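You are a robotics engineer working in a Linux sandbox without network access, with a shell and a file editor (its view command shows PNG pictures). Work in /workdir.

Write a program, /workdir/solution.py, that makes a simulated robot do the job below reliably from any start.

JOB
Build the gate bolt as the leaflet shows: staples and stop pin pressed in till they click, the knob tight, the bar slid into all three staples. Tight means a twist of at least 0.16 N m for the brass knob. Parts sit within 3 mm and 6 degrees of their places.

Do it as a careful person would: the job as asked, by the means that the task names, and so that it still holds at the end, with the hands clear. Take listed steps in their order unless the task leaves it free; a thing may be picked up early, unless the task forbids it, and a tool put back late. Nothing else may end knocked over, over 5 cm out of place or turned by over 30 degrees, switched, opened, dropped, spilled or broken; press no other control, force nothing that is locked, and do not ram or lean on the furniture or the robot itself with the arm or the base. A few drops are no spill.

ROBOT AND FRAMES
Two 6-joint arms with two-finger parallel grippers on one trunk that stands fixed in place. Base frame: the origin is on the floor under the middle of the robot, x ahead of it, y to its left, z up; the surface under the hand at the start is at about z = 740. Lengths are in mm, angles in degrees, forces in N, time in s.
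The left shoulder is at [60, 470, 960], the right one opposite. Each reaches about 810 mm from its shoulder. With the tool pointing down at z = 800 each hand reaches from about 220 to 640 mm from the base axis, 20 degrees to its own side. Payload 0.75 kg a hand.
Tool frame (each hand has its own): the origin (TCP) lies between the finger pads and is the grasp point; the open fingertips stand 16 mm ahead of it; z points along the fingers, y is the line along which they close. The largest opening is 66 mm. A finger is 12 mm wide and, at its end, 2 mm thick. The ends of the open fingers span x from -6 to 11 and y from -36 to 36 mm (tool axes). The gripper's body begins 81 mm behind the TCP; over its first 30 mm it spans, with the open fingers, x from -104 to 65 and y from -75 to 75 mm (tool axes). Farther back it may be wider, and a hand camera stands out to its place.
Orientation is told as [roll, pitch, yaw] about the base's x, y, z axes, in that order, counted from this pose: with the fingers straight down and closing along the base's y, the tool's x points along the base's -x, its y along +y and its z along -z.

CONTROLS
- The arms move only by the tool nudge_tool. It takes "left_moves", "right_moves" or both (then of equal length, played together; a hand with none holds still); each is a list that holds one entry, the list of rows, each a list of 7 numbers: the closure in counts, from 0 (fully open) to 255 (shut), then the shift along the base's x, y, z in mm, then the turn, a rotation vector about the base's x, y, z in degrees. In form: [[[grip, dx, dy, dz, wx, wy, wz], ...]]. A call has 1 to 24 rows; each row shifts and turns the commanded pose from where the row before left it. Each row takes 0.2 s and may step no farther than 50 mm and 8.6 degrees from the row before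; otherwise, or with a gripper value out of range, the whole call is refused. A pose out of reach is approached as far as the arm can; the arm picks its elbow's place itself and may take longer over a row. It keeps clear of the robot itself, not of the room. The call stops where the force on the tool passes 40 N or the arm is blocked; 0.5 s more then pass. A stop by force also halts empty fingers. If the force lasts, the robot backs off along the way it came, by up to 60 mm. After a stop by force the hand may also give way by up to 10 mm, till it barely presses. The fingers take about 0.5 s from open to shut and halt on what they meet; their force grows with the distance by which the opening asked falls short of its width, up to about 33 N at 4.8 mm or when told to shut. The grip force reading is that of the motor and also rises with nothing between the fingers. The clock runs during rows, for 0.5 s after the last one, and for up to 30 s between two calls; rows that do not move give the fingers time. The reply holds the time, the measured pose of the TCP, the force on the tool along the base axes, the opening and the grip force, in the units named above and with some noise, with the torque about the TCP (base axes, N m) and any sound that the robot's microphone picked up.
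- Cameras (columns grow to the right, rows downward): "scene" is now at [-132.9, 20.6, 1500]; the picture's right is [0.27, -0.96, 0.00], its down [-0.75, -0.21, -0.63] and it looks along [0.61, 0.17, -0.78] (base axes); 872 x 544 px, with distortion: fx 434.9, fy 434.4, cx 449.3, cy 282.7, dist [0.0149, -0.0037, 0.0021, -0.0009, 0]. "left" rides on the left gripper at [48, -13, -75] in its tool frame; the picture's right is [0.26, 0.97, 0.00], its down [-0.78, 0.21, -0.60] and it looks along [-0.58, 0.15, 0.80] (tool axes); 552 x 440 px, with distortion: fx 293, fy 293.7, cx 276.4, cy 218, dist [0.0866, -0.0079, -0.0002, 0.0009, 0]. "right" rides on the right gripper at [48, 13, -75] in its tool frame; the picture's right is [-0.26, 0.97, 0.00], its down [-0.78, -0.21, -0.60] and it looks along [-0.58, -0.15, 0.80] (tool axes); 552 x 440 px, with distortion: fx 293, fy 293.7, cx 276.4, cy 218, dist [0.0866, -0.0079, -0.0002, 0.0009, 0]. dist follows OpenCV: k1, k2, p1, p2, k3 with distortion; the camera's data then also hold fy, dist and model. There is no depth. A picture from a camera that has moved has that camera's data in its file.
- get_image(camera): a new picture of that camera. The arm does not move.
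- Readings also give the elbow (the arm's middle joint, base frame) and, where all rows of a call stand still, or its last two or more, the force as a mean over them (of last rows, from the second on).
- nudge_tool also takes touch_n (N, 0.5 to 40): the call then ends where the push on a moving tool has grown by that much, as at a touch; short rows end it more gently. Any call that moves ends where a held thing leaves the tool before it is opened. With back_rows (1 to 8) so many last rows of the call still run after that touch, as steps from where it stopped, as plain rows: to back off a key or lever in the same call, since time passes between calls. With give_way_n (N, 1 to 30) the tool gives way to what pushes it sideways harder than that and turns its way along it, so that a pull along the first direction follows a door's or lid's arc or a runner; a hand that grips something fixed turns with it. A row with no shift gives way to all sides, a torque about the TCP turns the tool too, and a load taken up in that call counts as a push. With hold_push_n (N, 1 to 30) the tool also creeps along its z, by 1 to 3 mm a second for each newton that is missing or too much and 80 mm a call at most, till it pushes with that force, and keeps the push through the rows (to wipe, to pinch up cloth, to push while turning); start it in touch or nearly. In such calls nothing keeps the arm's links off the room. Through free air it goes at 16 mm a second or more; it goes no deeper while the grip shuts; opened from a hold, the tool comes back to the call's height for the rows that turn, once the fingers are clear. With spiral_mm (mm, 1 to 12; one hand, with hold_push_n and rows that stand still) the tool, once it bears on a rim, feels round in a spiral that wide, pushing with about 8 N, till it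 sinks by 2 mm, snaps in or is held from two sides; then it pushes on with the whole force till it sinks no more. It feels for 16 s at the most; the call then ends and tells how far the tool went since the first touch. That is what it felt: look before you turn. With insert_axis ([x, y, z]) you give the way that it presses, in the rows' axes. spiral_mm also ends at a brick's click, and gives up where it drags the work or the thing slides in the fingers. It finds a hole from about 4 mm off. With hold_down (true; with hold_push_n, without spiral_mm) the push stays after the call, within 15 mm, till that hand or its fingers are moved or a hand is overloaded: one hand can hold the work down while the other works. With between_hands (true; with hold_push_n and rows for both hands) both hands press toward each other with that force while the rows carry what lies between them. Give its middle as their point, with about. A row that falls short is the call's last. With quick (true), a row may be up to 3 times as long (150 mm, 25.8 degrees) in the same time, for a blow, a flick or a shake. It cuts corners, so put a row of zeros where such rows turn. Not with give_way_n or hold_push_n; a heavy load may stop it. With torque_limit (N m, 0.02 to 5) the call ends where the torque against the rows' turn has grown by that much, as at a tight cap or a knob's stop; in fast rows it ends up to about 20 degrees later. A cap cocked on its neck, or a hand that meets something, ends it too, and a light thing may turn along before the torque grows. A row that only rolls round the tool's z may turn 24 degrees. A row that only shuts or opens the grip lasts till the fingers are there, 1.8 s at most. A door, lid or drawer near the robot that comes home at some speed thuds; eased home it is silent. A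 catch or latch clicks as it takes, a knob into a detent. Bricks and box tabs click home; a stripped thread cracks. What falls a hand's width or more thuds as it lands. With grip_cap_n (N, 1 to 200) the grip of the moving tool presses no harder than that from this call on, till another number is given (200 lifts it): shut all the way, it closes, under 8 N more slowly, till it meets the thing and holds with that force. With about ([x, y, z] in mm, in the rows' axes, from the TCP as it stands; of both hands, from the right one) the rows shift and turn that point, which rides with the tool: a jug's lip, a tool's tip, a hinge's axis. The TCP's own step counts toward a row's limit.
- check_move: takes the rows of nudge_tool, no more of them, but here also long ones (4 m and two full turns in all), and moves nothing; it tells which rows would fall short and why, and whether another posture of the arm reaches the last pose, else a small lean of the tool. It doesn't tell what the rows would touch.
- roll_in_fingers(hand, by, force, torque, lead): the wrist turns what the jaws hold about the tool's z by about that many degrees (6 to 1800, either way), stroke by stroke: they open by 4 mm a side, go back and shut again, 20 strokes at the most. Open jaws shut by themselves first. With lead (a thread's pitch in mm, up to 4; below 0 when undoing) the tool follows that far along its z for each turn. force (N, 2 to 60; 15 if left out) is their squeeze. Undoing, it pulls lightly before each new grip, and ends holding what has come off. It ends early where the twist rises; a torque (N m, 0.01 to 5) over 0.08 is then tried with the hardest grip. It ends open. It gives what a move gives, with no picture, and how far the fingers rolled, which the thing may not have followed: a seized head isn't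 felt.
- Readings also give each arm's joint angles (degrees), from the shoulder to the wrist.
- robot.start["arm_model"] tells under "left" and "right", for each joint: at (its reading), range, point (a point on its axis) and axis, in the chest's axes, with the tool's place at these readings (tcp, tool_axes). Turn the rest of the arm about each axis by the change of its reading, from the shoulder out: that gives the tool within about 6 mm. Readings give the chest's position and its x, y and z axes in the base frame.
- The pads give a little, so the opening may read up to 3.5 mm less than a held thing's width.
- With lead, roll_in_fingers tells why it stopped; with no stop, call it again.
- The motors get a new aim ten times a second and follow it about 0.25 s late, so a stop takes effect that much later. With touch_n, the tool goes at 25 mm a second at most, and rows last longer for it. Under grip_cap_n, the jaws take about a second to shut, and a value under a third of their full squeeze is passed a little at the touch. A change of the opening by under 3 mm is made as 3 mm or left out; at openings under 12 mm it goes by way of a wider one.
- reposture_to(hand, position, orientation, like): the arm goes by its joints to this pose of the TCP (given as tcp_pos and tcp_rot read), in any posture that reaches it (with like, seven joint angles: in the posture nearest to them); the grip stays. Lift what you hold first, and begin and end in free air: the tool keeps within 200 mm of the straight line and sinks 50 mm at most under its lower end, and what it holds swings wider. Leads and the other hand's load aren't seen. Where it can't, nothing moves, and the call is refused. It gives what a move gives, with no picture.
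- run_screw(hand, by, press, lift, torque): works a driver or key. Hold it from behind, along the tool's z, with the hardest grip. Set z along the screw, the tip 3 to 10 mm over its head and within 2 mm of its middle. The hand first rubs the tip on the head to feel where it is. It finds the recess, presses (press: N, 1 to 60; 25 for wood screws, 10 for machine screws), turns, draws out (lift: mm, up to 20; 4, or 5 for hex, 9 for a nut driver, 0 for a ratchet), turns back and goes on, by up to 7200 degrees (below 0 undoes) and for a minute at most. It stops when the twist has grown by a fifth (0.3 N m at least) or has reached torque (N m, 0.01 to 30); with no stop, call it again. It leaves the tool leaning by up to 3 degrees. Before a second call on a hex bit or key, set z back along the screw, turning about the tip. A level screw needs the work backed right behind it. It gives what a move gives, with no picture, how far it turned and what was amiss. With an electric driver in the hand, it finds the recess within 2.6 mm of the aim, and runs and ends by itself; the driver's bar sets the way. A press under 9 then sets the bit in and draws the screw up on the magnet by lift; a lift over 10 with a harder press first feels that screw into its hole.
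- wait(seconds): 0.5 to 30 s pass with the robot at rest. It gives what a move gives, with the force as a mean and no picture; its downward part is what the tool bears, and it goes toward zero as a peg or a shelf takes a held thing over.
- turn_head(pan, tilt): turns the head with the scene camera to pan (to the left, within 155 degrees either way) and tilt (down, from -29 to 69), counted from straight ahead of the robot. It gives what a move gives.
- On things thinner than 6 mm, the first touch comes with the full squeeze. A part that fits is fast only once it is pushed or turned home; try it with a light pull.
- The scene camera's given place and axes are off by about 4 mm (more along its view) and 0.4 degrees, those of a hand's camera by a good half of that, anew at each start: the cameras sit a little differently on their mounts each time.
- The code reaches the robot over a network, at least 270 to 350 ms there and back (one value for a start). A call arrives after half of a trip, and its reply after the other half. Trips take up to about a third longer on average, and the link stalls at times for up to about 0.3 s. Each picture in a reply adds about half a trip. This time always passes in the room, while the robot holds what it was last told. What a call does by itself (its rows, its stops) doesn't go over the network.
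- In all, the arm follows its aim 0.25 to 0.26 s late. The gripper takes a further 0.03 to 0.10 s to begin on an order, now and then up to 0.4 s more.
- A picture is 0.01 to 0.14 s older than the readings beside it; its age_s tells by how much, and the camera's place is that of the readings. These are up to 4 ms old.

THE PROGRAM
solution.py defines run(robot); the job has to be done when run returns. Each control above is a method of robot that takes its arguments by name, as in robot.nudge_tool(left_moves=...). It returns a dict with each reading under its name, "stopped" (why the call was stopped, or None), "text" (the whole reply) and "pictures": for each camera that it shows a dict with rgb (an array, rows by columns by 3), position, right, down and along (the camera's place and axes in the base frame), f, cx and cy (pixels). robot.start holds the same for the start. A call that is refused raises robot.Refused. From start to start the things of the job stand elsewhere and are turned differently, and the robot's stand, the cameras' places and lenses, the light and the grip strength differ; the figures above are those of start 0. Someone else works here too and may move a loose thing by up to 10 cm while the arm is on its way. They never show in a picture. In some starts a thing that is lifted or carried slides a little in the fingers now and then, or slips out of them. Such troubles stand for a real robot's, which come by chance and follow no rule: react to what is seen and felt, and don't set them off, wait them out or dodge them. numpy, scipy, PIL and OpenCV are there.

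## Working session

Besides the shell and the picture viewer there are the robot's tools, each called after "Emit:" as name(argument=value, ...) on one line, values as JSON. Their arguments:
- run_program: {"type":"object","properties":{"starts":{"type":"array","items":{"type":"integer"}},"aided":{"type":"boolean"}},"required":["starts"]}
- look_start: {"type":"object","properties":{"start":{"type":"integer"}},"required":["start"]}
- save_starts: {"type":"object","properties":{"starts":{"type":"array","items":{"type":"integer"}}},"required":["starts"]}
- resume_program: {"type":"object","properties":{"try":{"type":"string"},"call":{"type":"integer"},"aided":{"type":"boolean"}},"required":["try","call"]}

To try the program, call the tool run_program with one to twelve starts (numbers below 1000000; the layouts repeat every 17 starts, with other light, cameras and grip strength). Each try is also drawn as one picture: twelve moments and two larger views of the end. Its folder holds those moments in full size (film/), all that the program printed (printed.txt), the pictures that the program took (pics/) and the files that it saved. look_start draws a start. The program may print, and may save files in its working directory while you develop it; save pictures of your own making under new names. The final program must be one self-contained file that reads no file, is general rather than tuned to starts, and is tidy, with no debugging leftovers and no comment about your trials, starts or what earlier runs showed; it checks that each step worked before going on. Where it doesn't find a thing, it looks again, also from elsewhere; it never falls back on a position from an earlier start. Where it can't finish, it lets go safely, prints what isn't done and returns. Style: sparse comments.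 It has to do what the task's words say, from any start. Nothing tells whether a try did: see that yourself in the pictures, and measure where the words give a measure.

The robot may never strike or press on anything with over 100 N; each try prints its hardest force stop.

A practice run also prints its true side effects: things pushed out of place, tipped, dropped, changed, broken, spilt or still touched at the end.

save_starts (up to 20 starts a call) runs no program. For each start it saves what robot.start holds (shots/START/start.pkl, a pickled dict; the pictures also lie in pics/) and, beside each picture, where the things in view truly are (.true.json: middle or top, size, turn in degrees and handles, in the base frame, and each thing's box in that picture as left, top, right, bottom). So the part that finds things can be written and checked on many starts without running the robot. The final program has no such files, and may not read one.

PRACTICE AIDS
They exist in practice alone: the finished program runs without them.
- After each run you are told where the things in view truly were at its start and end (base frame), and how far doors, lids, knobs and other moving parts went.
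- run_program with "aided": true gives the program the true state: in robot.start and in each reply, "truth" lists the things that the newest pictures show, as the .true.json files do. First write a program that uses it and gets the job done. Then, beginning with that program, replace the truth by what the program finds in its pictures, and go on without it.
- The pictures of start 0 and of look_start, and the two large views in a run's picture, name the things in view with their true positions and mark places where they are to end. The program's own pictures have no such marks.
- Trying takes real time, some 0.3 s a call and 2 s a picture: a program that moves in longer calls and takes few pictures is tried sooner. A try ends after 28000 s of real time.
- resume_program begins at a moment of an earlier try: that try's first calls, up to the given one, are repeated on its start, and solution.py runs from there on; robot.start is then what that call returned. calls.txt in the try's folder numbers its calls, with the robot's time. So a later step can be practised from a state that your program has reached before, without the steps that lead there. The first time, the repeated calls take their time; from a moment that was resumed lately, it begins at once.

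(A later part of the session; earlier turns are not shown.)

```bash
cd /workdir; cat src/h_find.py src/i_survey.py
```

```text
# What each kind is told by: material, step and range of the turns tried, size of a map cell, width of the rim compared with it.
LOOKS = {'board': ('wood', 6, 180, 4, 14), 'rack': ('wood', 6, 180, 4, 14), 'rest': ('wood', 6, 180, 3, 9),
         'back plate': ('steel', 8, 180, 3, 10), 'bar': ('steel', 4, 180, 3, 10), 'keeper plate': ('steel', 10, 180, 3, 10),
         'knob': ('brass', 20, 360, 2, 7), 'staple': ('metal', 15, 360, 2, 6), 'pin': ('metal', 20, 360, 2, 6)}
WOOD, LEANING = ('board', 'rack', 'rest'), ('back plate', 'keeper plate', 'bar')
SURE = {'back plate': 0.58, 'keeper plate': 0.58, 'bar': 0.6, 'knob': 0.5, 'staple': 0.36, 'pin': 0.35}


def level_grid(middle, half, cell):
    x, y = np.meshgrid(*[middle[k] + cell * np.arange(-(half[k] // cell), half[k] // cell + 1) for k in (0, 1)], indexing='ij')
    return np.stack([x, y, np.full_like(x, middle[2], float)], -1)


def matches(view, thing, middle, half, count=1, fine=1.0, lying=None):
    """The likeliest poses of a thing that lies within `half` of a point of a surface, by how it stands out from its rim."""
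    material, step, span, cell, rim = LOOKS[thing.name]
    cell, lying = cell * fine, thing.lying if lying is None else lying
    size = int((thing.radius + rim + 12) / cell)
    level = middle[2] + apply(lying, thing.middle)[2]
    grid = level_grid((*middle[:2], level), np.add(half, size * cell), cell)
    uv = view.project(grid)
    seen = ~covered(view.hidden, uv.reshape(-1, 2)).reshape(grid.shape[:2])
    if not seen.any():
        return []
    image = sample(view.maps[material], uv)
    around = [cv2.blur(a.astype(np.float32), (15, 15)) for a in (image * seen, seen)]
    image = np.where(seen, image, (around[0] + 0.02 * np.median(image[seen])) / (around[1] + 0.02)).astype(np.float32)
    eye, scores, yaws = view.eye[:3, 3], [], np.arange(0, span, step)
    for yaw in yaws:
        whole, inside = np.zeros((2, 2 * size + 1, 2 * size + 1), np.uint8)
        for X, kind in placed(thing.shape, pose(middle, (0, 0, yaw)) @ lying):
            X = eye + (X - eye) * ((level - eye[2]) / (X[:, 2:] - eye[2]))
            hull = cv2.convexHull(((X - middle)[:, 1::-1] / cell + size).astype(np.float32))[:, 0]
            paint(whole, hull)
            if kind != 'hole':
                paint(inside, hull, int(material != 'wood' or kind == 'wood'))
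        ring = cv2.dilate(whole, cv2.getStructuringElement(cv2.MORPH_ELLIPSE, (2 * int(rim / cell) + 1,) * 2)) - whole
        scores.append(cv2.matchTemplate(image, (inside / inside.sum() - ring / ring.sum()).astype(np.float32), cv2.TM_CCORR))
    best, yaw, spots = np.max(scores, 0), yaws[np.argmax(scores, 0)], grid[size:-size, size:-size]
    best[~seen[size:-size, size:-size]] = 0
    found = []
    for _ in range(count):
        k = np.unravel_index(np.argmax(best), best.shape)
        found.append((float(best[k]), pose((*spots[k][:2], middle[2]), (0, 0, yaw[k])) @ lying))
        best[norm(spots - spots[k], axis=2) < 22] = 0
    return found


def table_and_leaflet(view):
    """The outline of the table top, and the leaflet that stands on it."""
    def hull(mask, size, share):
        mask = cv2.morphologyEx(mask.astype(np.uint8), cv2.MORPH_OPEN, np.ones((size, size)))
        blobs = cv2.findContours(mask, cv2.RETR_EXTERNAL, cv2.CHAIN_APPROX_NONE)[0]
        if not blobs:
            raise Trouble('the table and the leaflet are not in sight')
        least = share * max(map(cv2.contourArea, blobs))
        corners = cv2.convexHull(np.concatenate([blob for blob in blobs if cv2.contourArea(blob) >= least]))[:, 0]
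        inside = np.zeros(mask.shape, np.uint8)
        paint(inside, corners)
        return inside > 0, grid[corners[:, 1], corners[:, 0]]

    grid = level_grid((550, 0, TABLE), (320, 860), 4)
    green, steel, light = (sample(view.maps[name], view.project(grid)) for name in ('green', 'steel', 'light'))
    green = cv2.blur(green, (5, 5)) > 0.5 * np.percentile(green[:, 130:300], 65)
    light -= np.median(light[green])
    top, outline = hull(green & (light > -1), 15, 0.1)
    sheet = grid[hull(top & (steel > 0.6) & (light > -0.3) & (grid[..., 0] > 560), 2, 1)[0]]
    foot = min((turn(z=yaw) for yaw in range(-30, 31)), key=lambda M: np.ptp(np.percentile(sheet @ M[:3, 0], (0, 12))))
    X = apply(inv(foot), sheet)
    X = X[X[:, 0] < X[:, 0].min() + 25]
    y0, y1 = X[:, 1].min() - 10, X[:, 1].max() + 10
    leaflet = Thing('leaflet', [(box(0, 60, y0, y1, 0, 120), 'paper'), (box(20, 140, y0, y1, 120, 275), 'paper')])
    return outline, leaflet.at(foot @ shift(X[:, 0].min(), 0, TABLE))


def spot(view, thing, middle, half):
    """A large thing's likeliest pose, and how well it stands out."""
    score, M = matches(view, thing, np.add(middle, (0, 0, 7 * (thing.name in LEANING))), half)[0]
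    doubt = [8, 8, 4 if thing.name in LEANING else 1.5, 0.3, 0.3, 8]
    fits = [fit([view], thing.shape, M @ turn(z=yaw), doubt, FINE) for yaw in (0, 180)]
    return score, max(fits, key=lambda found: found.score).pose


def lookalikes(thing, M):
    if thing.name == 'bar':
        return [M @ turn(z=yaw) @ turn(x=roll) for yaw in (0, 180) for roll in ((0, 25, -25, 45, -45) if M[2, 2] > 0.9 else (0,))]
    yaws = {'back plate': (0,), 'keeper plate': (0, 90), 'board': (0, 180), 'rack': (0, 180), 'rest': (0,)}.get(thing.name, (0, 180, 25, -25))
    return [nudged(M @ pose(thing.middle), np.r_[0, 0, 0, 0, 0, yaw]) @ pose(-thing.middle) for yaw in yaws]


def search(views, thing, supports=(), reach=26):
    """The best fit of a thing near where it is taken to be: in any posture, on the table or on one of the supports."""
    leans = supports or thing.name in LEANING
    doubt = [10, 10, 6, 12, 12, 12] if leans else [10, 10, 1, 0.5, 0.5, 15]
    starts = [(1, thing.pose)]
    for level in {TABLE} | {apply(support.pose, support.hi[0])[2] for support in supports}:
        for weight, lying in [(1, thing.lying)] + [(0.85, lying) for lying in thing.odd]:
            for _, M in matches(views[0], thing, (*thing.centre[:2], level), (reach, reach), 1, 0.5, lying):
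                starts += [(weight, start) for start in lookalikes(thing, M)]
    fits = [(weight, fit(views, thing.showing(M), M, doubt)) for weight, M in starts]
    return max(fits, key=lambda pair: pair[0] * pair[1].score)[1]


FLAT = np.array([5, 5, 0.5, 0.3, 0.3, 6])
PARKED = {hand: shift(250, -480 * SIDE[hand], 1050) @ DOWN for hand in SIDE}
MIDDLE, HALF = np.array([470, 50, TABLE]), (220, 680)


class Survey:
    """Keeps track of where everything is."""

    def __init__(self, robot):
        self.robot, self.cal, self.random = robot, Calibration(), np.random.default_rng(0)
        self.arms = self.left, self.right = [Arm(robot, hand, self.cal) for hand in SIDE]
        self.builder = self.left
        self.things, self.lost, self.board, self.table = [ROBOT], [], None, None

    def named(self, name):
        return [thing for thing in self.things if thing.name == name]

    def besides(self, thing):
        return [other for other in self.things if other is not thing]

    def park(self, arm):
        if gap(arm.tool, PARKED[arm.hand])[0] > 60:
            arm.travel(PARKED[arm.hand], self.things)

    def use(self, arm):
        self.park(self.right if arm is self.left else self.left)
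        return arm

    def nearer_arm(self, point):
        if norm((point - shoulder(self.builder.hand))[:2]) < 640:
            return self.builder
        return self.left if point[1] > 0 else self.right

    def overview(self):
        for arm in self.arms:
            self.park(arm)
        view = View(self.robot.get_image(camera='scene')['pictures']['scene'])
        view.camera, view.state, view.eye = 'scene', view.told, self.cal.eye('scene', view.told)[0]
        return view

    def headroom(self, M):
        X = spread(M, np.r_[BODY, finger_points(66)])
        return min(clearance(X, self.things) - 30, X[:, 2].min() - TABLE - 55)

    def look_from(self, arm, M):
        if M is None:
            raise Trouble('there is no place to look from')
        self.use(arm).open_to(66)
        arm.travel(M, self.things)
        return arm.look()

    def view_of(self, arm, point, distances=(190, 230, 290, 360), unlike=()):
        """A picture of a point, from as nearly above as the arm allows and from another side than the views in `unlike`."""
        def bound(M):
            ease = arm.ease(M)
            if ease <= 0:
                return ease
            sight = point - apply(M, MOUNT[arm.hand][:3, 3])
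            novelty = min([30] + [angle(sight, point - view.eye[:3, 3]) for view in unlike]) / 30
            return (min(ease, 12) * novelty * (distances[0] / norm(sight)) ** 1.5 * (1 - angle(sight, -EZ) / 100)
                    / (1 + norm(arm.solve(M) - arm.q) / 600))

        poses = [aimed(arm.hand, point, d, yaw, lean, tilt)
                 for yaw in range(0, 360, 30) for lean in (0, 20, -20) for tilt in range(-45, 46, 15) for d in distances]
        return self.look_from(arm, best_of(poses, bound, self.headroom))

    def telling_view(self, arm, things):
        """The view of one of the things that tells most about the arm's errors, and how much that is."""
        options = []
        for _ in range(900):
            thing = things[self.random.integers(len(things))]
            x, distance, *angles = self.random.uniform((-60, 170, -180, -30, -55), (60, 340, 180, 30, 55))
            point = apply(thing.pose, thing.middle + x * EX)
            M = aimed(arm.hand, point, distance, *angles)
            if arm.ease(M) > 8 and angle(point - apply(M, MOUNT[arm.hand][:3, 3]), -EZ) < 55:
                options.append((self.cal.surprise(arm.hand, arm.solve(M), thing.mark) * (1 - distance / 1000), thing, M))
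        return best_of(options, lambda option: option[0], lambda option: 100 * self.headroom(option[2]))

    def sight_mark(self, view, thing):
        """Fits a thing in a view whose camera is still in doubt, and learns from it."""
        guess = thing.pose if thing.mark is None else self.cal.mark(thing.mark)
        if thing.mark is None:
            starts = [M @ turn(z=yaw) for M in (matches(view, thing, [*guess[:2, 3], TABLE], (70, 70))[0][1], guess) for yaw in (0, 180)]
            doubt = np.diag([10, 10, 6, 2, 2, 3]) ** 2
        else:
            starts, doubt = [guess], self.cal.expect(view, thing.mark)
        fits = []
        while len(fits) < 20 and (not fits or len(fits) % len(starts) or max(found.score for found in fits) < 0.82):
            M = starts[len(fits) % len(starts)]
            start = nudged(M, self.random.multivariate_normal(np.zeros(6), doubt) * (len(fits) >= len(starts)))
            fits.append(fit([view], thing.shape, M, [30, 30, 30, 8, 8, 8], WIDE if len(fits) or doubt[0, 0] > 9 else NEAR, start))
        found = max(fits, key=lambda found: found.score)
        if found.score < 0.7 or found.count < 90:
            return False
        if thing.mark is None:
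            thing.mark = self.cal.new_mark(pose((*found.pose[:2, 3], TABLE), (0, 0, heading(found.pose[:, 0]))) @ thing.lying)
        else:
            miss = np.r_[found.pose[:3, 3] - guess[:3, 3], rotvec(found.pose[:3, :3] @ guess[:3, :3].T)]
            if miss @ solve(doubt + inv(found.weight + 1e-6 * np.eye(6)), miss) > 70:
                return False
        self.cal.add(view, thing.mark, found)
        thing.pose = self.cal.mark(thing.mark)
        return True

    def calibrate(self, arm, things, count):
        for thing in things:
            views = []
            while thing.mark is None:
                if len(views) == 3:
                    raise Trouble(f'the {thing.name} is not where it was')
                views.append(self.view_of(arm, thing.centre, (290, 340, 400), views))
                self.sight_mark(views[-1], thing)
        misses = 0
        while count:
            choice = self.telling_view(arm, things)
            if choice is None or misses == 3:
                raise Trouble(f'the {arm.hand} camera does not see the {things[0].name} as expected')
            seen = self.sight_mark(self.look_from(arm, choice[2]), choice[1])
            count, misses = count - seen, 0 if seen else misses + 1
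        for thing in things:
            thing.pose = self.cal.mark(thing.mark)

    def bare(self, view, things, wood=True):
        """The view with the things, or just their darker pieces, and all beyond the table hidden."""
        view = view.without([piece for thing in things if thing is not ROBOT for piece in thing.solid if wood or piece[1] != 'wood'], 4)
        view.hidden |= 1 - cv2.erode(view.mask([(self.table, 'green')]), np.ones((5, 5), np.uint8))
        return view

    def lay_out(self, view):
        """Takes the places of the larger things from the scene camera's view."""
        self.table, leaflet = table_and_leaflet(view)
        self.things = [ROBOT, leaflet] + [thing for thing in self.things if thing.mark is not None]
        for name in ('board', 'rack', 'rest', 'back plate', 'bar', 'keeper plate', 'knob'):
            if not self.named(name):
                known = [thing for thing in self.things if thing.name != 'rest']
                self.things.append(KINDS[name].at(spot(self.bare(view, known), KINDS[name], MIDDLE, HALF)[1]))
        self.board = self.named('board')[0]

    def survey(self):
        self.robot.turn_head(pan=5, tilt=55)
        self.cal.__init__()
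        self.things, self.lost = [ROBOT], []
        self.lay_out(self.overview())
        rack = self.named('rack')[0]
        self.calibrate(self.left, [self.board], 6)
        self.calibrate(self.right, [rack, self.board], 7)
        view = self.overview()
        for thing in (self.board, rack):
            self.sight_mark(view, thing)
        self.lay_out(view.seen_from(self.cal.eye('scene', view.told)[0]))
        self.lost = [KINDS[name].at(rack.pose @ KINDS[name].lying) for name in ('staple', 'staple', 'staple', 'pin')]

    def examine(self, guess, others):
        """What lies at the place of a guess, as two views of a hand camera show it."""
        arm, views = self.nearer_arm(guess.centre), []
        supports = [thing for thing in others if thing.name in WOOD and thing.distance(apply(guess.pose, guess.skin)) < 15]
        near = [thing for thing in others if thing.distance(guess.centre[None], 200) < 200]
        for _ in range(2):
            views.append(self.view_of(arm, guess.centre, unlike=views))
        for thing in supports:
            found = fit([view.without(guess.solid) for view in views], thing.shape, thing.pose, FLAT / (1 if thing.mark is None else 2))
            if found.score > 0.5:
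                thing.pose = found.pose
        views = [view.without([piece for thing in near if thing.name not in WOOD for piece in thing.solid]) for view in views]
        for name in ('staple', 'pin') if guess.name in ('staple', 'pin') else (guess.name,):
            kind = KINDS[name]
            start = guess.pose if name == guess.name else pose((*guess.centre[:2], TABLE)) @ kind.lying
            found = search(views, kind.at(start), supports)
            if found.score > SURE[name] and found.count > 60:
                return kind.at(found.pose)

    def lookouts(self, point):
        """Views in which to look for something last known at a point, each with the area it covers and whether to leave out the wood."""
        wide = lambda p: (self.view_of(self.nearer_arm(p), p, (300, 350, 420)), p, (170, 170))
        views = [wide(np.r_[point[:2], TABLE])]
        yield *views[0], True
        views.append((self.overview(), MIDDLE, HALF))
        yield *views[1], True
        for view in views:
            yield *view, False
        for p in sorted(level_grid(MIDDLE - 20 * EX, (150, 600), 150).reshape(-1, 3), key=lambda p: norm(p - point)):
            yield *wide(p), True

    def seek(self):
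        """Looks for the lost parts until all are found."""
        tried, lookouts = [], self.lookouts(self.lost[-1].centre) if self.lost else ()
        for view, middle, half, wood in lookouts:
            clues = [(score, KINDS[name].at(M)) for name in sorted({part.name for part in self.lost})
                     for score, M in matches(self.bare(view, self.things, wood), KINDS[name], middle, half, 5) if score > 0.33]
            for _, guess in sorted(clues, key=lambda clue: -clue[0]):
                if any(norm(guess.centre - point) < reach for point, reach in tried):
                    continue
                seen = self.examine(guess, self.things)
                tried.append((seen.centre, seen.radius + 10) if seen else (guess.centre, 14))
                part = next((part for part in self.lost if seen and part.name == seen.name), None)
                if part and all(norm(seen.centre - other.centre) > 12 for other in self.named(part.name)):
                    part.pose = seen.pose
                    self.lost.remove(part)
                    self.things.append(part)
                if not self.lost:
                    return
        if self.lost:
            raise Trouble(f'the {self.lost[0].name} is nowhere to be seen')

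    def locate(self, part):
        seen = self.examine(part, self.besides(part))
        if seen and seen.name == part.name:
            part.pose = seen.pose
        else:
            self.things.remove(part)
            self.lost.append(part)
            self.seek()

    def confirm(self, view, part):
        found = fit([view], part.showing(part.pose), part.pose, FLAT)
        if found.score < SURE[part.name] - 0.08:
            raise Trouble(f'the {part.name} has moved')
        part.pose = found.pose

    def see_board(self, view):
        found = fit([view], self.board.shape, self.board.pose, [2, 2, 0.6, 0.15, 0.15, 0.6])
        if found.score < 0.4:
            raise Trouble('the board has moved')
        self.board.pose = found.pose

    def find_board(self, arm, views=0):
        self.board.mark = None
        self.calibrate(arm, [self.board], views)

    def review(self):
        """Checks with the scene camera that the wooden things are still where they were."""
        view = self.overview()
        for thing in [thing for thing in self.things if thing.name in WOOD]:
            known = [other for other in self.besides(thing) if other.name != 'rest']
            M = spot(self.bare(view, known), thing, (*thing.centre[:2], TABLE), (130, 130))[1]
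            M = min((M, M @ turn(z=180)), key=lambda M: gap(M, thing.pose)[1])
            if gap(M, thing.pose)[0] > 10 or gap(M, thing.pose)[1] > 4:
                thing.pose = M
                if thing is self.board:
                    self.find_board(self.builder, 2)
```

```bash
cd /workdir; cat src/j_job.py src/k_board.py
```

```text
def plain_grips(part):
    """Grips from above on a part as it happens to lie, and how to set it down so that it falls onto its usual side."""
    X, found = apply(part.pose, part.corners), []
    for axis, askew in itertools.product(part.pose[:3, :3].T, (0, 20, -20)):
        across = rot(askew * EZ) @ np.r_[axis[:2], 0] / (norm(axis[:2]) + 1e-9)
        width = np.ptp(X @ across)
        if norm(axis[:2]) > 0.6 and width < 50:
            point = np.r_[part.centre[:2], max(part.centre[2] - 2, X[:, 2].max() - 11)]
            found += [grip._replace(pose=inv(part.pose) @ grip.pose)
                      for grip in grips(point, -EZ, across, width, LEANS, (6, 3.5), 0.4 - width / 250 - abs(askew) / 200, 3)]
    up = part.lying[:3, :3] @ part.pose[2, :3]
    tilt, axis = angle(up, EZ), np.cross(up, EZ)
    landing = pose(r=axis / (norm(axis) + 1e-9) * min(tilt, max(tilt - 42, 15))) @ part.lying
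    return found, shift(z=1 - apply(landing, part.corners)[:, 2].min()) @ landing


class Handling(Survey):
    """One arm builds. The other only brings things within its reach."""

    def see_hold(self, arm, view):
        """Measures how the part sits in the fingers. They keep it centred, but it can slide and swing between them."""
        M, tips = view.tool @ arm.hold, view.tool @ pose(TIP)
        A = adjoint(pose(tips[:3, 3] - M[:3, 3], tips[:3, :3]))
        found = fit([view], arm.part.shape, M, A @ np.diag([1.5, 0.4, 1.5, 1, 3, 1]) ** 2 @ A.T)
        if found.score < 0.3:
            raise Trouble(f'the {arm.part.name} has slid in the fingers')
        arm.hold = inv(view.tool) @ found.pose

    def reach_down(self, arm, G):
        arm.settle(shift(z=10) @ G, 1.5, 3)
        arm.settle(G, 1.0, 0.7, tries=4)
        if norm(arm.miss(G)[:3]) > 3.5:
            raise Trouble('the fingers did not get down to their place')

    def pick(self, arm, part, grip, landing):
        self.use(arm).open_to(grip.opening)
        arm.travel(shift(z=38) @ part.pose @ grip.pose, self.things)
        self.confirm(arm.look(), part)
        G = part.pose @ grip.pose
        self.reach_down(arm, G)
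        off = untwist(pose(-TIP) @ inv(arm.tool) @ G @ pose(TIP)) * [1, 0, 1, 0, 1, 0]
        arm.open_to(0)
        if not max(grip.width - 4.5 if landing is part.lying else 0, EMPTY) < arm.opening < grip.width + 2:
            raise Trouble(f'the grip on the {part.name} failed')
        arm.part, arm.hold = part, pose(TIP) @ twist(off) @ pose(-TIP) @ inv(grip.pose)
        arm.taken = grip, landing
        self.things.remove(part)
        arm.rise(35)

    def release(self, arm):
        part, arm.part = arm.part, None
        part.pose = arm.tool @ arm.hold
        self.things.append(part)
        arm.open_to(arm.opening + 9)

    def put_down(self, arm, place):
        part, G = arm.part, place @ arm.taken[1] @ inv(arm.hold)
        arm.travel(shift(z=25) @ G, self.things)
        arm.settle(shift(z=5) @ G, 2)
        arm.lower(G)
        self.release(arm)
        part.pose = place @ part.lying
        arm.rise(35)

    def seatings(self, part, seats):
        """The pairs of grip and seat with which the builder can put a part in, each with its merit."""
        arm, others, found = self.builder, self.besides(part), []
        for grip, seat in itertools.product(part.mount, seats):
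            G = shift(z=4) @ self.board.pose @ seat @ grip.pose
            ease = min(arm.ease(G, shift(z=30) @ G), 18)
            if ease > 0:
                found.append((min(ease, leeway(G, grip.width + 8, others)), grip, seat))
        return [option for option in found if option[0] > 0]

    def plan_mount(self, part, seatings):
        """The seating whose grip also takes the part from where it lies."""
        return best_of(seatings, lambda o: o[1].weight * min(o[0], self.builder.ease(part.pose @ o[1].pose) - 2),
                       lambda o: o[1].weight * leeway(part.pose @ o[1].pose, o[1].opening, self.besides(part)))

    def takes(self, part):
        """The ways to take a part with either arm: their merit, the arm, the grip and the pose in which to set it down."""
        plain, landing = plain_grips(part)
        options = [(grip, part.lying) for grip in part.carry] + [(grip, landing) for grip in plain]
        found = []
        for arm, (grip, landing) in itertools.product(self.arms, options):
            ease = min(arm.ease(part.pose @ grip.pose), 16)
            if ease > 0:
                found.append((min(ease, leeway(part.pose @ grip.pose, grip.opening, self.besides(part))), arm, grip, landing))
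        return sorted((take for take in found if take[0] > 0), key=lambda take: -take[0] * take[2].weight)[:16]

    def plan_move(self, part, takes, ready=(), keep_free=()):
        """One of the takes and a free place on the table, if `ready` grips are given a place where the builder can use one."""
        others = self.besides(part)
        near = lambda arm, x, y: abs(x + 1j * y - flat(shoulder(arm.hand))) < 720
        places = [pose((x, y, TABLE), (0, 0, yaw)) for x in range(295, 600, 22) for y in range(-594, 595, 22)
                  if any(near(take[1], x, y) for take in takes) and (near(self.builder, x, y) or not ready) for yaw in range(0, 360, 30)]
        usable = lambda M: [(self.builder.ease(M @ grip.pose) - 4, grip) for grip in ready]
        places = [(M, max([min(ease, 16) for ease, _ in usable(M @ part.lying)], default=16)) for M in places]
        places = [place for place in places if place[1] > 0]

        @functools.cache
        def room(k):
            M = places[k][0] @ part.lying
            X = apply(M, part.skin)
            free = min(clearance(X, [*others, *keep_free], table=False) - 12, X[:, 0].min() - 270)
            if free <= 0 or not ready:
                return free
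            return min(free, max(leeway(M @ grip.pose, grip.opening, others) for ease, grip in usable(M) if ease > 0))

        def weight(grip, k):
            return grip.weight / (1 + gap(places[k][0], part.pose)[0] / 2000)

        def bound(option):
            (merit, arm, grip, landing), k = option
            return weight(grip, k) * min(merit, places[k][1], arm.ease(places[k][0] @ landing @ grip.pose))

        def exact(option):
            (_, _, grip, landing), k = option
            return room(k) if room(k) <= 0 else weight(grip, k) * min(room(k), leeway(places[k][0] @ landing @ grip.pose, grip.width + 9, others))

        choice = best_of(itertools.product(takes, range(len(places))), bound, exact)
        return choice and (*choice[0][1:], places[choice[1]][0])

    def move(self, part, ready, keep_free=()):
        """Lays a part where it suits the `ready` grips, or else nearer to the builder, or else just off the ground to keep free."""
        takes = self.takes(part)
        if not takes:
            raise Trouble(f'the fingers find no hold on the {part.name}')
        plan = self.plan_move(part, takes, ready, keep_free)
        if not plan and all(take[1] is not self.builder for take in takes):
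            plan = self.plan_move(part, takes, part.carry[:20:2], keep_free)
        if not plan and keep_free:
            plan = self.plan_move(part, takes, (), keep_free)
        if plan:
            arm, grip, landing, place = plan
            self.pick(arm, part, grip, landing)
            self.put_down(arm, place)
        return bool(plan)

    def make_room(self, part):
        """Takes another part away from where both arms reach."""
        inside = [other for other in self.besides(part) if other.carry and MIDWAY.distance(apply(other.pose, other.skin)) < 10]
        for other in sorted(inside, key=lambda other: norm(other.centre - MIDWAY.centre)):
            self.locate(other)
            if self.takes(other) and self.move(other, other.mount[:2], [MIDWAY]):
                return
        raise Trouble(f'there is no room for the {part.name}')

    def fetch(self, part, seats):
        """Takes a part in the builder's hand, if need be after laying it elsewhere. Returns the seat that suits the grip."""
        seatings = sorted(self.seatings(part, seats), key=lambda option: -option[0] * option[1].weight)
        if not seatings:
            raise Trouble(f'the place of the {part.name} is out of reach')
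        for _ in range(8):
            self.locate(part)
            plan = self.plan_mount(part, seatings)
            if plan:
                self.pick(self.builder, part, plan[1], part.lying)
                return plan[2]
            if not self.move(part, list({id(grip): grip for _, grip, _ in seatings}.values())[:3]):
                self.make_room(part)
        raise Trouble(f'there is no good grip on the {part.name}')

    def let_go(self, arm):
        """Leaves a hand empty and clear of the things: what it still holds is laid on the table."""
        arm.send([], still=3)
        part = arm.part
        if part and arm.opening > EMPTY:
            arm.rise(30)
            part.pose = arm.tool @ arm.hold
            plan = self.plan_move(part, [(16, arm, *arm.taken)])
            if not plan:
                raise Trouble(f'there is no room to lay the {part.name} down')
            self.put_down(arm, plan[3])
        elif part:
            part.pose, arm.part = pose((*(arm.tool @ arm.hold)[:2, 3], TABLE)) @ part.lying, None
            self.lost.append(part)
        if arm.tip[2] < TABLE + 85:
            if arm.opening > EMPTY:
                arm.open_to(arm.opening + 9)
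            arm.rise(45)


# Places along the board's axis where the builder works, and how far from its shoulder they may be:
# with the board across its line of sight, and with the board in that line.
STATIONS = np.array([(-10, 575, 620), (102, 575, 620), (2, 560, 560), (-163, 570, 620), (-180, 600, 630), (PIN_X, 610, 610),
                     (-55, 535, 690), (35, 535, 690), (102, 535, 690)], float)
EDGE = np.unique(lattice(-150, 150, -58, 58, 0, 1, 15)[:, :2], axis=0) @ (1, 1j)
EDGE = EDGE[(abs(EDGE.real) == 150) | (abs(EDGE.imag) == 58)]
PEGS = np.array([x + 1j * y for x in (PEG_X[0], PEG_X[-1]) for y in (-PEG_Y, PEG_Y)])
PASSAGE = np.array([300 - 60j, 300, 300 + 60j, 350 - 50j, 350, 350 + 50j, 410])
DRAG_RADIUS = 125.0
Pull = collections.namedtuple('Pull', 'hand peg way track')


def footprint(thing):
    """A function that gives the distances of points from the rectangle that a thing covers."""
    (x, y), size, yaw = cv2.minAreaRect(apply(thing.pose, thing.corners)[:, :2].astype(np.float32))

    def distance(z):
        z = (z - complex(x, y)) * np.exp(-1j * yaw * RAD)
        return np.hypot(np.maximum(abs(z.real) - size[0] / 2, 0), np.maximum(abs(z.imag) - size[1] / 2, 0))
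    return distance


def shortfall(hand, centre, axis, leaflet):
    """By how much the board's place misses what an arm needs to do the whole job. Below zero, there is that much to spare."""
    z = centre[:, None] + axis[:, None] * STATIONS[:, 0] - flat(shoulder(hand))
    along = abs((z / axis[:, None]).real) / abs(z)
    far = abs(z) - STATIONS[:, 1] - (STATIONS[:, 2] - STATIONS[:, 1]) * along ** np.where(STATIONS[:, 2] < 690, 2, 1)
    room = np.array([25, 95, 140, 95]) - leaflet(centre[:, None] + axis[:, None] * np.array([-260, -170, 0, 110]))
    return np.c_[far, 340 - abs(z), 300 * (along[:, -3:] - 0.85), room].max(1)


def plan_pulls(hand, board, things):
    """The cheapest series of pulls on the pegs that brings the board to an arm: its cost, the pulls and the parts in their way."""
    others = [thing for thing in things if thing is not board and thing is not ROBOT]
    prints = [footprint(thing) for thing in others]
    leaflet = prints[[thing.name for thing in others].index('leaflet')]
    centre, axis = np.array([flat(board.pose[:, 3])]), np.array([flat(board.pose[:, 0])])
    if shortfall(hand, centre, axis, leaflet)[0] < 0:
        return 0, [], []
    margins = [min(16, distance(centre + axis * EDGE).min() - 1.5) for distance in prints]
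    fixed = np.array([not thing.carry for thing in others])
    beam, best = [(0, centre[0], axis[0], np.zeros(len(others), bool), [])], None
    for _ in range(4):
        moves = [(node, puller, peg, way) for node in beam for puller in SIDE for peg in PEGS for way in np.exp(2j * np.pi * np.arange(16) / 16)
                 if abs(node[1] + node[2] * peg - flat(shoulder(puller))) < 665]
        if not moves:
            break
        cost, centre, axis, met = (np.array([move[0][k] for move in moves]) for k in range(4))
        base, peg, way = np.array([(flat(shoulder(puller)), peg, 12 * way) for _, puller, peg, way in moves]).T
        alive, track, nodes = np.ones(len(moves), bool), [], []
        for n in range(1, 19):
            lever = axis * peg
            axis = axis * np.exp(1j * (lever.conj() * way).imag / (DRAG_RADIUS ** 2 + abs(lever) ** 2))
            centre = centre + lever + way - axis * peg
            track.append((centre, axis))
            edge = centre[:, None] + axis[:, None] * EDGE
            met = met | np.array([distance(edge).min(1) < max(margin, 0.5) for distance, margin in zip(prints, margins)]).T
            alive &= ~met[:, fixed].any(1) & (edge.real.min(1) > 262) & (abs(centre + axis * peg - base) < 665)
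            total, short = cost + 1 + n / 25 + 0.7 * met.sum(1), shortfall(hand, centre, axis, leaflet) + 14
            z = (PASSAGE - centre[:, None]) / axis[:, None]
            barred = ((abs(z.real) < 185) & (abs(z.imag) < 93)).mean(1)
            rank = total + np.maximum(short, 0) / 20 + np.maximum(short, -20) / 40 + 3 * barred ** 2
            nodes += [(rank[k], short[k], n, k, total[k] - 0.7 * met[k].sum(), centre[k], axis[k], met[k]) for k in np.flatnonzero(alive)]
        beam, seen = [], set()
        for rank, short, n, k, spent, c, a, hit in sorted(nodes, key=lambda node: node[0]):
            cell = (round(c.real / 35), round(c.imag / 35), round(np.angle(a) / 0.2))
            if (short < 0 and (not best or rank < best[0])) or (cell not in seen and len(beam) < 30):
                node, puller, grabbed, towards = moves[k]
                pulls = node[4] + [Pull(puller, grabbed, 12 * n * towards, [(cs[k], axes[k]) for cs, axes in track[:n]])]
                if short < 0 and (not best or rank < best[0]):
                    best = rank, pulls, [thing for thing, h in zip(others, hit) if h]
                beam.append((spent, c, a, hit, pulls))
                seen.add(cell)
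        if best and best[0] < min(node[0] for node in beam) + 1:
            break
    return best


class Staging(Handling):
    """Brings the board within the builder's reach."""

    def board_at(self, centre, axis):
        return self.board.at(pose((centre.real, centre.imag, TABLE), (0, 0, np.angle(axis) / RAD)) @ self.board.lying)

    def choose_builder(self):
        def cost(arm):
            plan = plan_pulls(arm.hand, self.board, self.things)
            far = [part for part in self.things if part.carry and abs(flat(part.centre - shoulder(arm.hand))) > 600]
            return (plan[0] if plan else 100) + sum(1.8 if part.name in LEANING else 0.5 for part in far)
        self.builder = min(self.arms, key=cost)

    def pull(self, pull):
        arm, way = self.arms[pull.hand == 'right'], shift(pull.way.real, pull.way.imag)
        peg = lambda: apply(self.board.pose, (pull.peg.real, pull.peg.imag, 1.5))
        outward = heading(peg() + way[:3, 3] / 2 - shoulder(arm.hand))
        options = [grip for yaw in (90, 60, 120) for grip in grips(peg(), -EZ, rot((outward + yaw) * EZ) @ EX, 6, LEANS, (8,), rise=4.9)]
        grip = best_of(options, lambda grip: grip.weight * min(arm.ease(grip.pose, way @ grip.pose), 14),
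                       lambda grip: grip.weight * (6 + min(leeway(M, grip.opening, self.besides(self.board)) for M in (grip.pose, way @ grip.pose))))
        if grip is None:
            raise Trouble('the board is out of reach')
        G = inv(self.board.pose) @ grip.pose
        self.use(arm).open_to(grip.opening)
        arm.travel(shift(z=38) @ grip.pose, self.things)
        self.see_board(arm.look())
        G = self.board.pose @ G
        self.reach_down(arm, G)
        arm.open_to(0)
        if not EMPTY < arm.opening < 8:
            raise Trouble('the grip on the peg failed')
        self.board.mark = None
        arm.glide(G, way @ G, 25)
        self.board.pose = self.board_at(*pull.track[-1]).pose
        arm.open_to(grip.opening)
        arm.rise(40)
        self.find_board(arm)

    def bring_board(self):
        for _ in range(12):
            plan = plan_pulls(self.builder.hand, self.board, self.things)
            if not plan:
                break
            _, pulls, in_the_way = plan
            if not pulls:
                return self.calibrate(self.builder, [self.board], 4)
            lane = [self.board_at(*state) for pull in pulls for state in pull.track[::-3]]
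            for part in in_the_way:
                self.locate(part)
                if not self.move(part, part.mount[:2], lane):
                    raise Trouble(f'there is no room for the {part.name}')
            if not in_the_way:
                self.pull(pulls[0])
        raise Trouble('the board cannot be brought within reach')
```

```bash
cd /workdir; cat src/l_build.py; 
```

```text
TWIST = 0.24


class Job(Staging):
    def __init__(self, robot):
        super().__init__(robot)
        self.todo, self.troubled = list(self.steps()), False

    def over(self, seat, height):
        return shift(z=height) @ self.board.pose @ seat @ inv(self.builder.hold)

    def sight(self):
        arm = self.builder
        view = arm.look()
        self.see_hold(arm, view)
        self.see_board(view.without(placed(arm.part.shape, view.tool @ arm.hold), 4))

    def insert(self, seat, touch, enough, deep):
        """Lowers the held part into its seat. The heights are above the seat: first contact, safe to let go, lowest aim.
        The camera judges depth least well, so further tries go nearer and farther."""
        arm = self.builder
        arm.travel(self.over(seat, touch + 28), self.things)
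        for offset in (0, 1.6, -1.6, 0, 3.2, -3.2):
            arm.settle(self.over(seat, touch + 10), 2, 3)
            self.sight()
            point = apply(arm.hold, (0, 0, arm.part.lo[:, 2].min()))
            ray = (apply(arm.tool, point) - apply(arm.tool, MOUNT[arm.hand][:3, 3])) * [1, 1, 0]
            aside = pose(offset * ray / norm(ray))
            arm.settle(aside @ self.over(seat, touch + 3), 0.7, 1.5, point)
            if deep + arm.lower(aside @ self.over(seat, deep), point) < enough:
                return
            arm.rise(10)
        raise Trouble(f'the {arm.part.name} does not go in')

    def see_seated(self, part, seat, proud):
        """Checks that a part stands in its seat, at most by `proud` too high, and counts it as part of the board from then on."""
        view = self.view_of(self.builder, apply(self.board.pose @ seat, part.middle))
        self.see_board(view.without(part.solid, 6))
        found = max((fit([view], part.shape, shift(z=z) @ self.board.pose @ seat, [1, 1, 2, 3, 3, 2]) for z in np.linspace(0, proud, 3)),
                    key=lambda found: found.score)
        off = untwist(inv(self.board.pose @ seat) @ found.pose)
        if found.score < 0.3 or norm(off[:2]) > 3 or off[2] > proud + 2.5:
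            raise Trouble(f'the {part.name} is not in its seat')
        self.build_in(part, part.shape, seat)

    def build_in(self, part, shape, seat):
        self.things.remove(part)
        self.board.reshape(self.board.shape + placed(shape, seat))

    def lay_plate(self, name, x):
        part, arm = self.named(name)[0], self.builder
        seat = self.fetch(part, [shift(x) @ turn(z=yaw) for yaw in (0, 180)])
        self.insert(seat, 8.6, 1.5, 0)
        self.release(arm)
        arm.rise(40)
        self.see_seated(part, seat, 0)

    def stand_in(self, part, seats, heights, proud):
        seat = self.fetch(part, seats)
        self.insert(seat, *heights)
        self.release(self.builder)
        self.builder.rise(25, 15)
        self.see_seated(part, seat, proud)

    def set_staple(self, x):
        seats = [shift(x, 0, 5) @ turn(z=yaw) for yaw in (0, 180)]
        effort = lambda part: norm(part.centre - shoulder(self.builder.hand)) + 300 * (not self.plan_mount(part, self.seatings(part, seats)))
        self.stand_in(min(self.named('staple'), key=effort), seats, (16, 12, 7), 8)

    def set_pin(self):
        self.stand_in(self.named('pin')[0], [shift(PIN_X) @ turn(z=yaw) for yaw in range(0, 360, 15)], (12, 8, 4), 6)

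    def press(self, top):
        """Presses with the shut fingers on a point until something clicks. Returns how high that point then is, and whether it did click."""
        arm = self.builder
        options = [(grasp(top - rot(across * tilt) @ np.cross(EZ, across) * 4 * np.sign(tilt), rot(across * tilt) @ -EZ, across), 1 - abs(tilt) / 50)
                   for across in (rot(a * EZ) @ EX for a in range(0, 360, 30)) for tilt in (0, 8, -8, 16, -16, 24, -24, 32, -32)]
        choice = best_of(options, lambda o: o[1] * min(arm.ease(o[0]), 18) / (1 + norm(arm.solve(o[0]) - arm.q) / 2000) if arm.ease(o[0]) > 0 else 0,
                         lambda o: o[1] * leeway(shift(z=6) @ o[0], 0, self.things))
        if choice is None:
            raise Trouble('there is no room to press')
        G = choice[0]
        point = apply(inv(G), top)
        self.use(arm).open_to(0)
        arm.travel(shift(z=30) @ G, self.things)
        arm.settle(shift(z=10) @ G, 1.2, 2, point)
        arm.lower(G, point)
        free, heard = arm.bias, len(arm.sounds)
        for force in (7, 13, 19, 25, 31):
            aim = arm.trim(shift(z=-arm.miss(G, point)[2]) @ G, point, np.array([2, 2, 1, 3, 3, 3])) + arm.lean(-force * EZ, point)
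            if arm.send([(arm.aim + aim) / 2, aim], still=4) or arm.sounds[heard:]:
                break
        level = apply(arm.tool, point)[2]
        arm.relax(free)
        arm.rise(30)
        return level, any('snap' in sound or 'click' in sound for sound in arm.sounds[heard:])

    def press_home(self, name, x, height):
        for _ in range(3):
            top = apply(self.board.pose, (x, 0, height))
            level, clicked = self.press(top + 1.5 * EZ)
            if clicked:
                return
            self.see_board(self.view_of(self.builder, top))
        if level > top[2] + 1.2:
            raise Trouble(f'the {name} does not click home')

    def start_bar(self):
        """Guides the bar's nose through the first staple."""
        arm, bar = self.builder, self.named('bar')[0]
        at = lambda x, height=0.6: self.over(shift(x, 0, 11), height)
        self.fetch(bar, [shift(-163, 0, 11)])
        arm.travel(at(-163, 40), self.things)
        arm.settle(at(-163, 14), 1.5, 2.5)
        self.sight()
        nose = apply(arm.hold, (90, 0, 0))
        arm.settle(at(-163, 3.6), 0.8, 1.0, nose)
        arm.settle(at(-163), 0.7, 0.6, nose, 4)
        for x in np.linspace(-163, -80, 8)[1:]:
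            arm.follow(arm.line(at(x), 4))
        self.release(arm)
        arm.rise(40)
        self.see_bar(bar, BAR[1:2])

    def see_bar(self, bar, feature):
        """Measures by its bore or its knob how far the bar is slid in."""
        x, views = (inv(self.board.pose) @ bar.pose)[0, 3], []
        for _ in range(2):
            views.append(self.view_of(self.builder, apply(bar.pose, (BORE_X, 0, 6)), unlike=views))
        self.see_board(views[1].without(placed(BAR + feature, bar.pose), 3))
        B = self.board.pose
        A = adjoint(pose(r=B[:3, :3]))
        doubt = A @ np.diag([4, 0.8, 0.1, 0.1, 0.1, 0.1]) ** 2 @ A.T
        found = max((fit(views[1:], feature, B @ shift(x + d, 0, 11), doubt, (7, 5, 3, 2)) for d in (0, 5, -5, 10, -10)), key=lambda f: f.score)
        if found.score < 0.45:
            raise Trouble('the bar is not where it was put')
        bar.pose = found.pose
        return (inv(B) @ bar.pose)[0, 3]

    def slide(self, bar, stroke):
        """Pushes the bar at one end with the shut fingers, so that it finds its own way through the staples."""
        arm, way = self.builder, self.board.pose[:3, 0] * np.sign(stroke)
        end = apply(bar.pose, (-95 * np.sign(stroke), 0, -1.5))
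        options = []
        for sign, tilt in itertools.product((1, -1), range(-16, 33, 8)):
            across = np.cross(EZ, way)
            G = grasp(end, rot(-across * tilt) @ -EZ, across * sign)
            lead = ((apply(G, PUSHER) - end) @ way).max()
            options.append((pose(-way * (lead + 5)) @ G, 1 - abs(tilt - 10) / 60))
        ends = lambda G: (G, pose(way * (abs(stroke) + 5)) @ G)
        choice = best_of(options, lambda o: o[1] * min(arm.ease(*ends(o[0])), 14),
                         lambda o: o[1] * (8 + min(leeway(G, 0, self.besides(bar)) for G in ends(o[0]))))
        if choice is None:
            raise Trouble('the bar is out of reach')
        G = choice[0]
        arm.open_to(0)
        arm.travel(shift(z=30) @ G, self.things)
        arm.settle(shift(z=12) @ G, 1.5, 3)
        arm.settle(G, 1.2, 1.0, tries=4)
        free = arm.bias
        bar.pose = pose(way * (arm.shove(G, way, abs(stroke) + 5) - 5)) @ bar.pose
        arm.bias = free
        arm.follow(arm.line(pose(-5 * way) @ arm.tool))
        arm.rise(30)

    def slide_home(self, feature):
        bar = self.named('bar')[0]
        for _ in range(7):
            stroke = BAR_X - self.see_bar(bar, feature)
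            if abs(stroke) < 1.3:
                return
            self.slide(bar, stroke - 0.3 * np.sign(stroke))
        raise Trouble('the bar does not slide home')

    def bore(self):
        return inv(self.board.pose) @ self.named('bar')[0].pose @ shift(BORE_X, 0, 6)

    def set_knob(self):
        arm, knob = self.builder, self.named('knob')[0]
        seat = self.fetch(knob, [self.bore() @ turn(z=yaw) for yaw in range(0, 360, 15)])
        self.insert(seat, 7, 6.3, 3)
        self.release(arm)
        arm.rise(25, 15)
        if self.see_knob(knob) > 8.5:
            raise Trouble('the knob is not in the bore')

    def see_knob(self, knob):
        """Measures how high the knob stands in the bore."""
        seat, views = self.board.pose @ self.bore(), []
        for _ in range(2):
            views.append(self.view_of(self.builder, apply(seat, (0, 0, 20)), unlike=views))
        found = max((fit(views, KNOB, seat @ shift(z=z), [2.5, 2.5, 3, 3, 3, 0.1]) for z in (0, 5)), key=lambda found: found.score)
        off = untwist(inv(seat) @ found.pose)
        if found.score < 0.5 or norm(off[:2]) > 6 or norm(off[3:5]) > 12:
            raise Trouble('the knob does not stand in the bore')
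        knob.pose = found.pose
        return off[2]

    def twist_reading(self):
        return self.builder.reply[self.builder.hand + '_moment'][2]

    def tighten(self):
        """Screws the knob in from above, a wrist's turn at a time."""
        arm, knob, frictions = self.builder, self.named('knob')[0], []
        spin, middle = SIDE[arm.hand] * np.eye(6)[5], np.zeros(3)
        seat = (self.board.pose @ self.bore())[2, 3]
        for _ in range(14):
            G = pose(apply(knob.pose, (0, 0, 17.5)) + TIP[2] * EZ, DOWN[:3, :3])
            if arm.ease(G @ turn(z=-arm.solve(G) @ spin)) < 0:
                raise Trouble('the knob is out of reach')
            G = G @ turn(z=-158 - arm.solve(G) @ spin)
            arm.open_to(44)
            if norm(arm.miss(G, middle)[:3]) > 8:
                arm.travel(shift(z=30) @ G, self.things)
            else:
                arm.follow(arm.sweep(arm.q - (158 + arm.q @ spin) * spin))
            arm.settle(G, 0.7, 1.2, middle, 5)
            arm.send([arm.aim + 3 * spin], still=3)
            frictions.append(self.twist_reading())
            arm.open_to(0)
            if not 21 < arm.opening < 29:
                raise Trouble('the grip on the knob failed')
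            start, twist_ = arm.q @ spin, self.turn_knob(spin, np.median(frictions))
            knob.pose = shift(z=max(seat - knob.pose[2, 3], (start - arm.q @ spin) / 360)) @ knob.pose
            if twist_ > 0.19:
                break
        else:
            raise Trouble('the knob does not get tight')
        arm.open_to(44)
        arm.rise(40)
        if self.see_knob(knob) > 2.5:
            raise Trouble('the knob is stuck above the bar')

    def turn_knob(self, spin, friction):
        """One stroke, in small steps once the knob resists. Returns the greatest twist that it bore."""
        arm, peak, small = self.builder, 0, 0
        while arm.aim @ spin < 155 and peak < TWIST:
            if small:
                arm.send([arm.aim + 1.5 * spin], still=4)
                small -= 1
                peak = max(peak, self.twist_reading() - friction)
            else:
                stopped = arm.send([arm.aim + a * spin for a in np.arange(4, min(80, 160 - arm.aim @ spin), 4)], torque_limit=0.1)
                small = 14 * bool(stopped or self.twist_reading() - friction > 0.08)
            if arm.opening < 21:
                raise Trouble('the knob has left the fingers')
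            if small == 1 and peak > 0.19:
                break
        return peak

    def attempt(self, step, *args):
        for _ in range(6):
            try:
                if self.troubled:
                    self.recover()
                return step(*args)
            except (Trouble, self.robot.Refused) as trouble:
                print(f'Trying again, as {trouble}.')
                self.troubled = True
        raise Trouble('it went wrong too often')

    def recover(self):
        for arm in self.arms:
            self.let_go(arm)
        if self.board and self.board.mark is not None:
            self.review()
            self.seek()
        self.troubled = False

    def steps(self):
        yield 'find the board', self.survey
        yield 'find the parts', self.seek
        yield 'choose an arm', self.choose_builder
        yield 'bring the board within reach', self.bring_board
        yield 'lay the back plate on its pegs', self.lay_plate, 'back plate', -10
        yield 'lay the keeper plate on its pegs', self.lay_plate, 'keeper plate', 102
        for n, x in enumerate(STAPLE_X, 1):
            yield f'set staple {n}', self.set_staple, x
            yield f'press staple {n} home', self.press_home, 'staple', x, 23.2
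        yield 'start the bar', self.start_bar
        yield 'slide the bar in', self.slide_home, BAR[1:2]
        yield 'set the knob', self.set_knob
        yield 'tighten the knob', self.tighten
        yield 'bring the bar back to its place', self.slide_home, placed(KNOB, shift(BORE_X, 0, 6))
        yield 'set the stop pin', self.set_pin
        yield 'press the stop pin home', self.press_home, 'stop pin', PIN_X, 22

    def build(self):
        presses = []
        while self.todo:
            step = self.todo[0]
            self.attempt(*step[1:])
            self.todo.pop(0)
            if step[1] == self.press_home and not any(step is press for press in presses):
                presses.append(step)
            if any('pop' in sound for sound in self.builder.sounds):
                self.todo[:0] = presses
            self.builder.sounds.clear()

    def withdraw(self):
        for arm in self.arms:
            try:
                self.let_go(arm)
                self.park(arm)
            except (Trouble, self.robot.Refused) as trouble:
                print(f'The {arm.hand} hand is not parked, as {trouble}.')


def run(robot):
    job = Job(robot)
    try:
        job.build()
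        print('The gate bolt is built.')
    except Trouble as trouble:
        print(f'Giving up, as {trouble}. Not done:', ', '.join(step[0] for step in job.todo) + '.')
    finally:
        job.withdraw()
```

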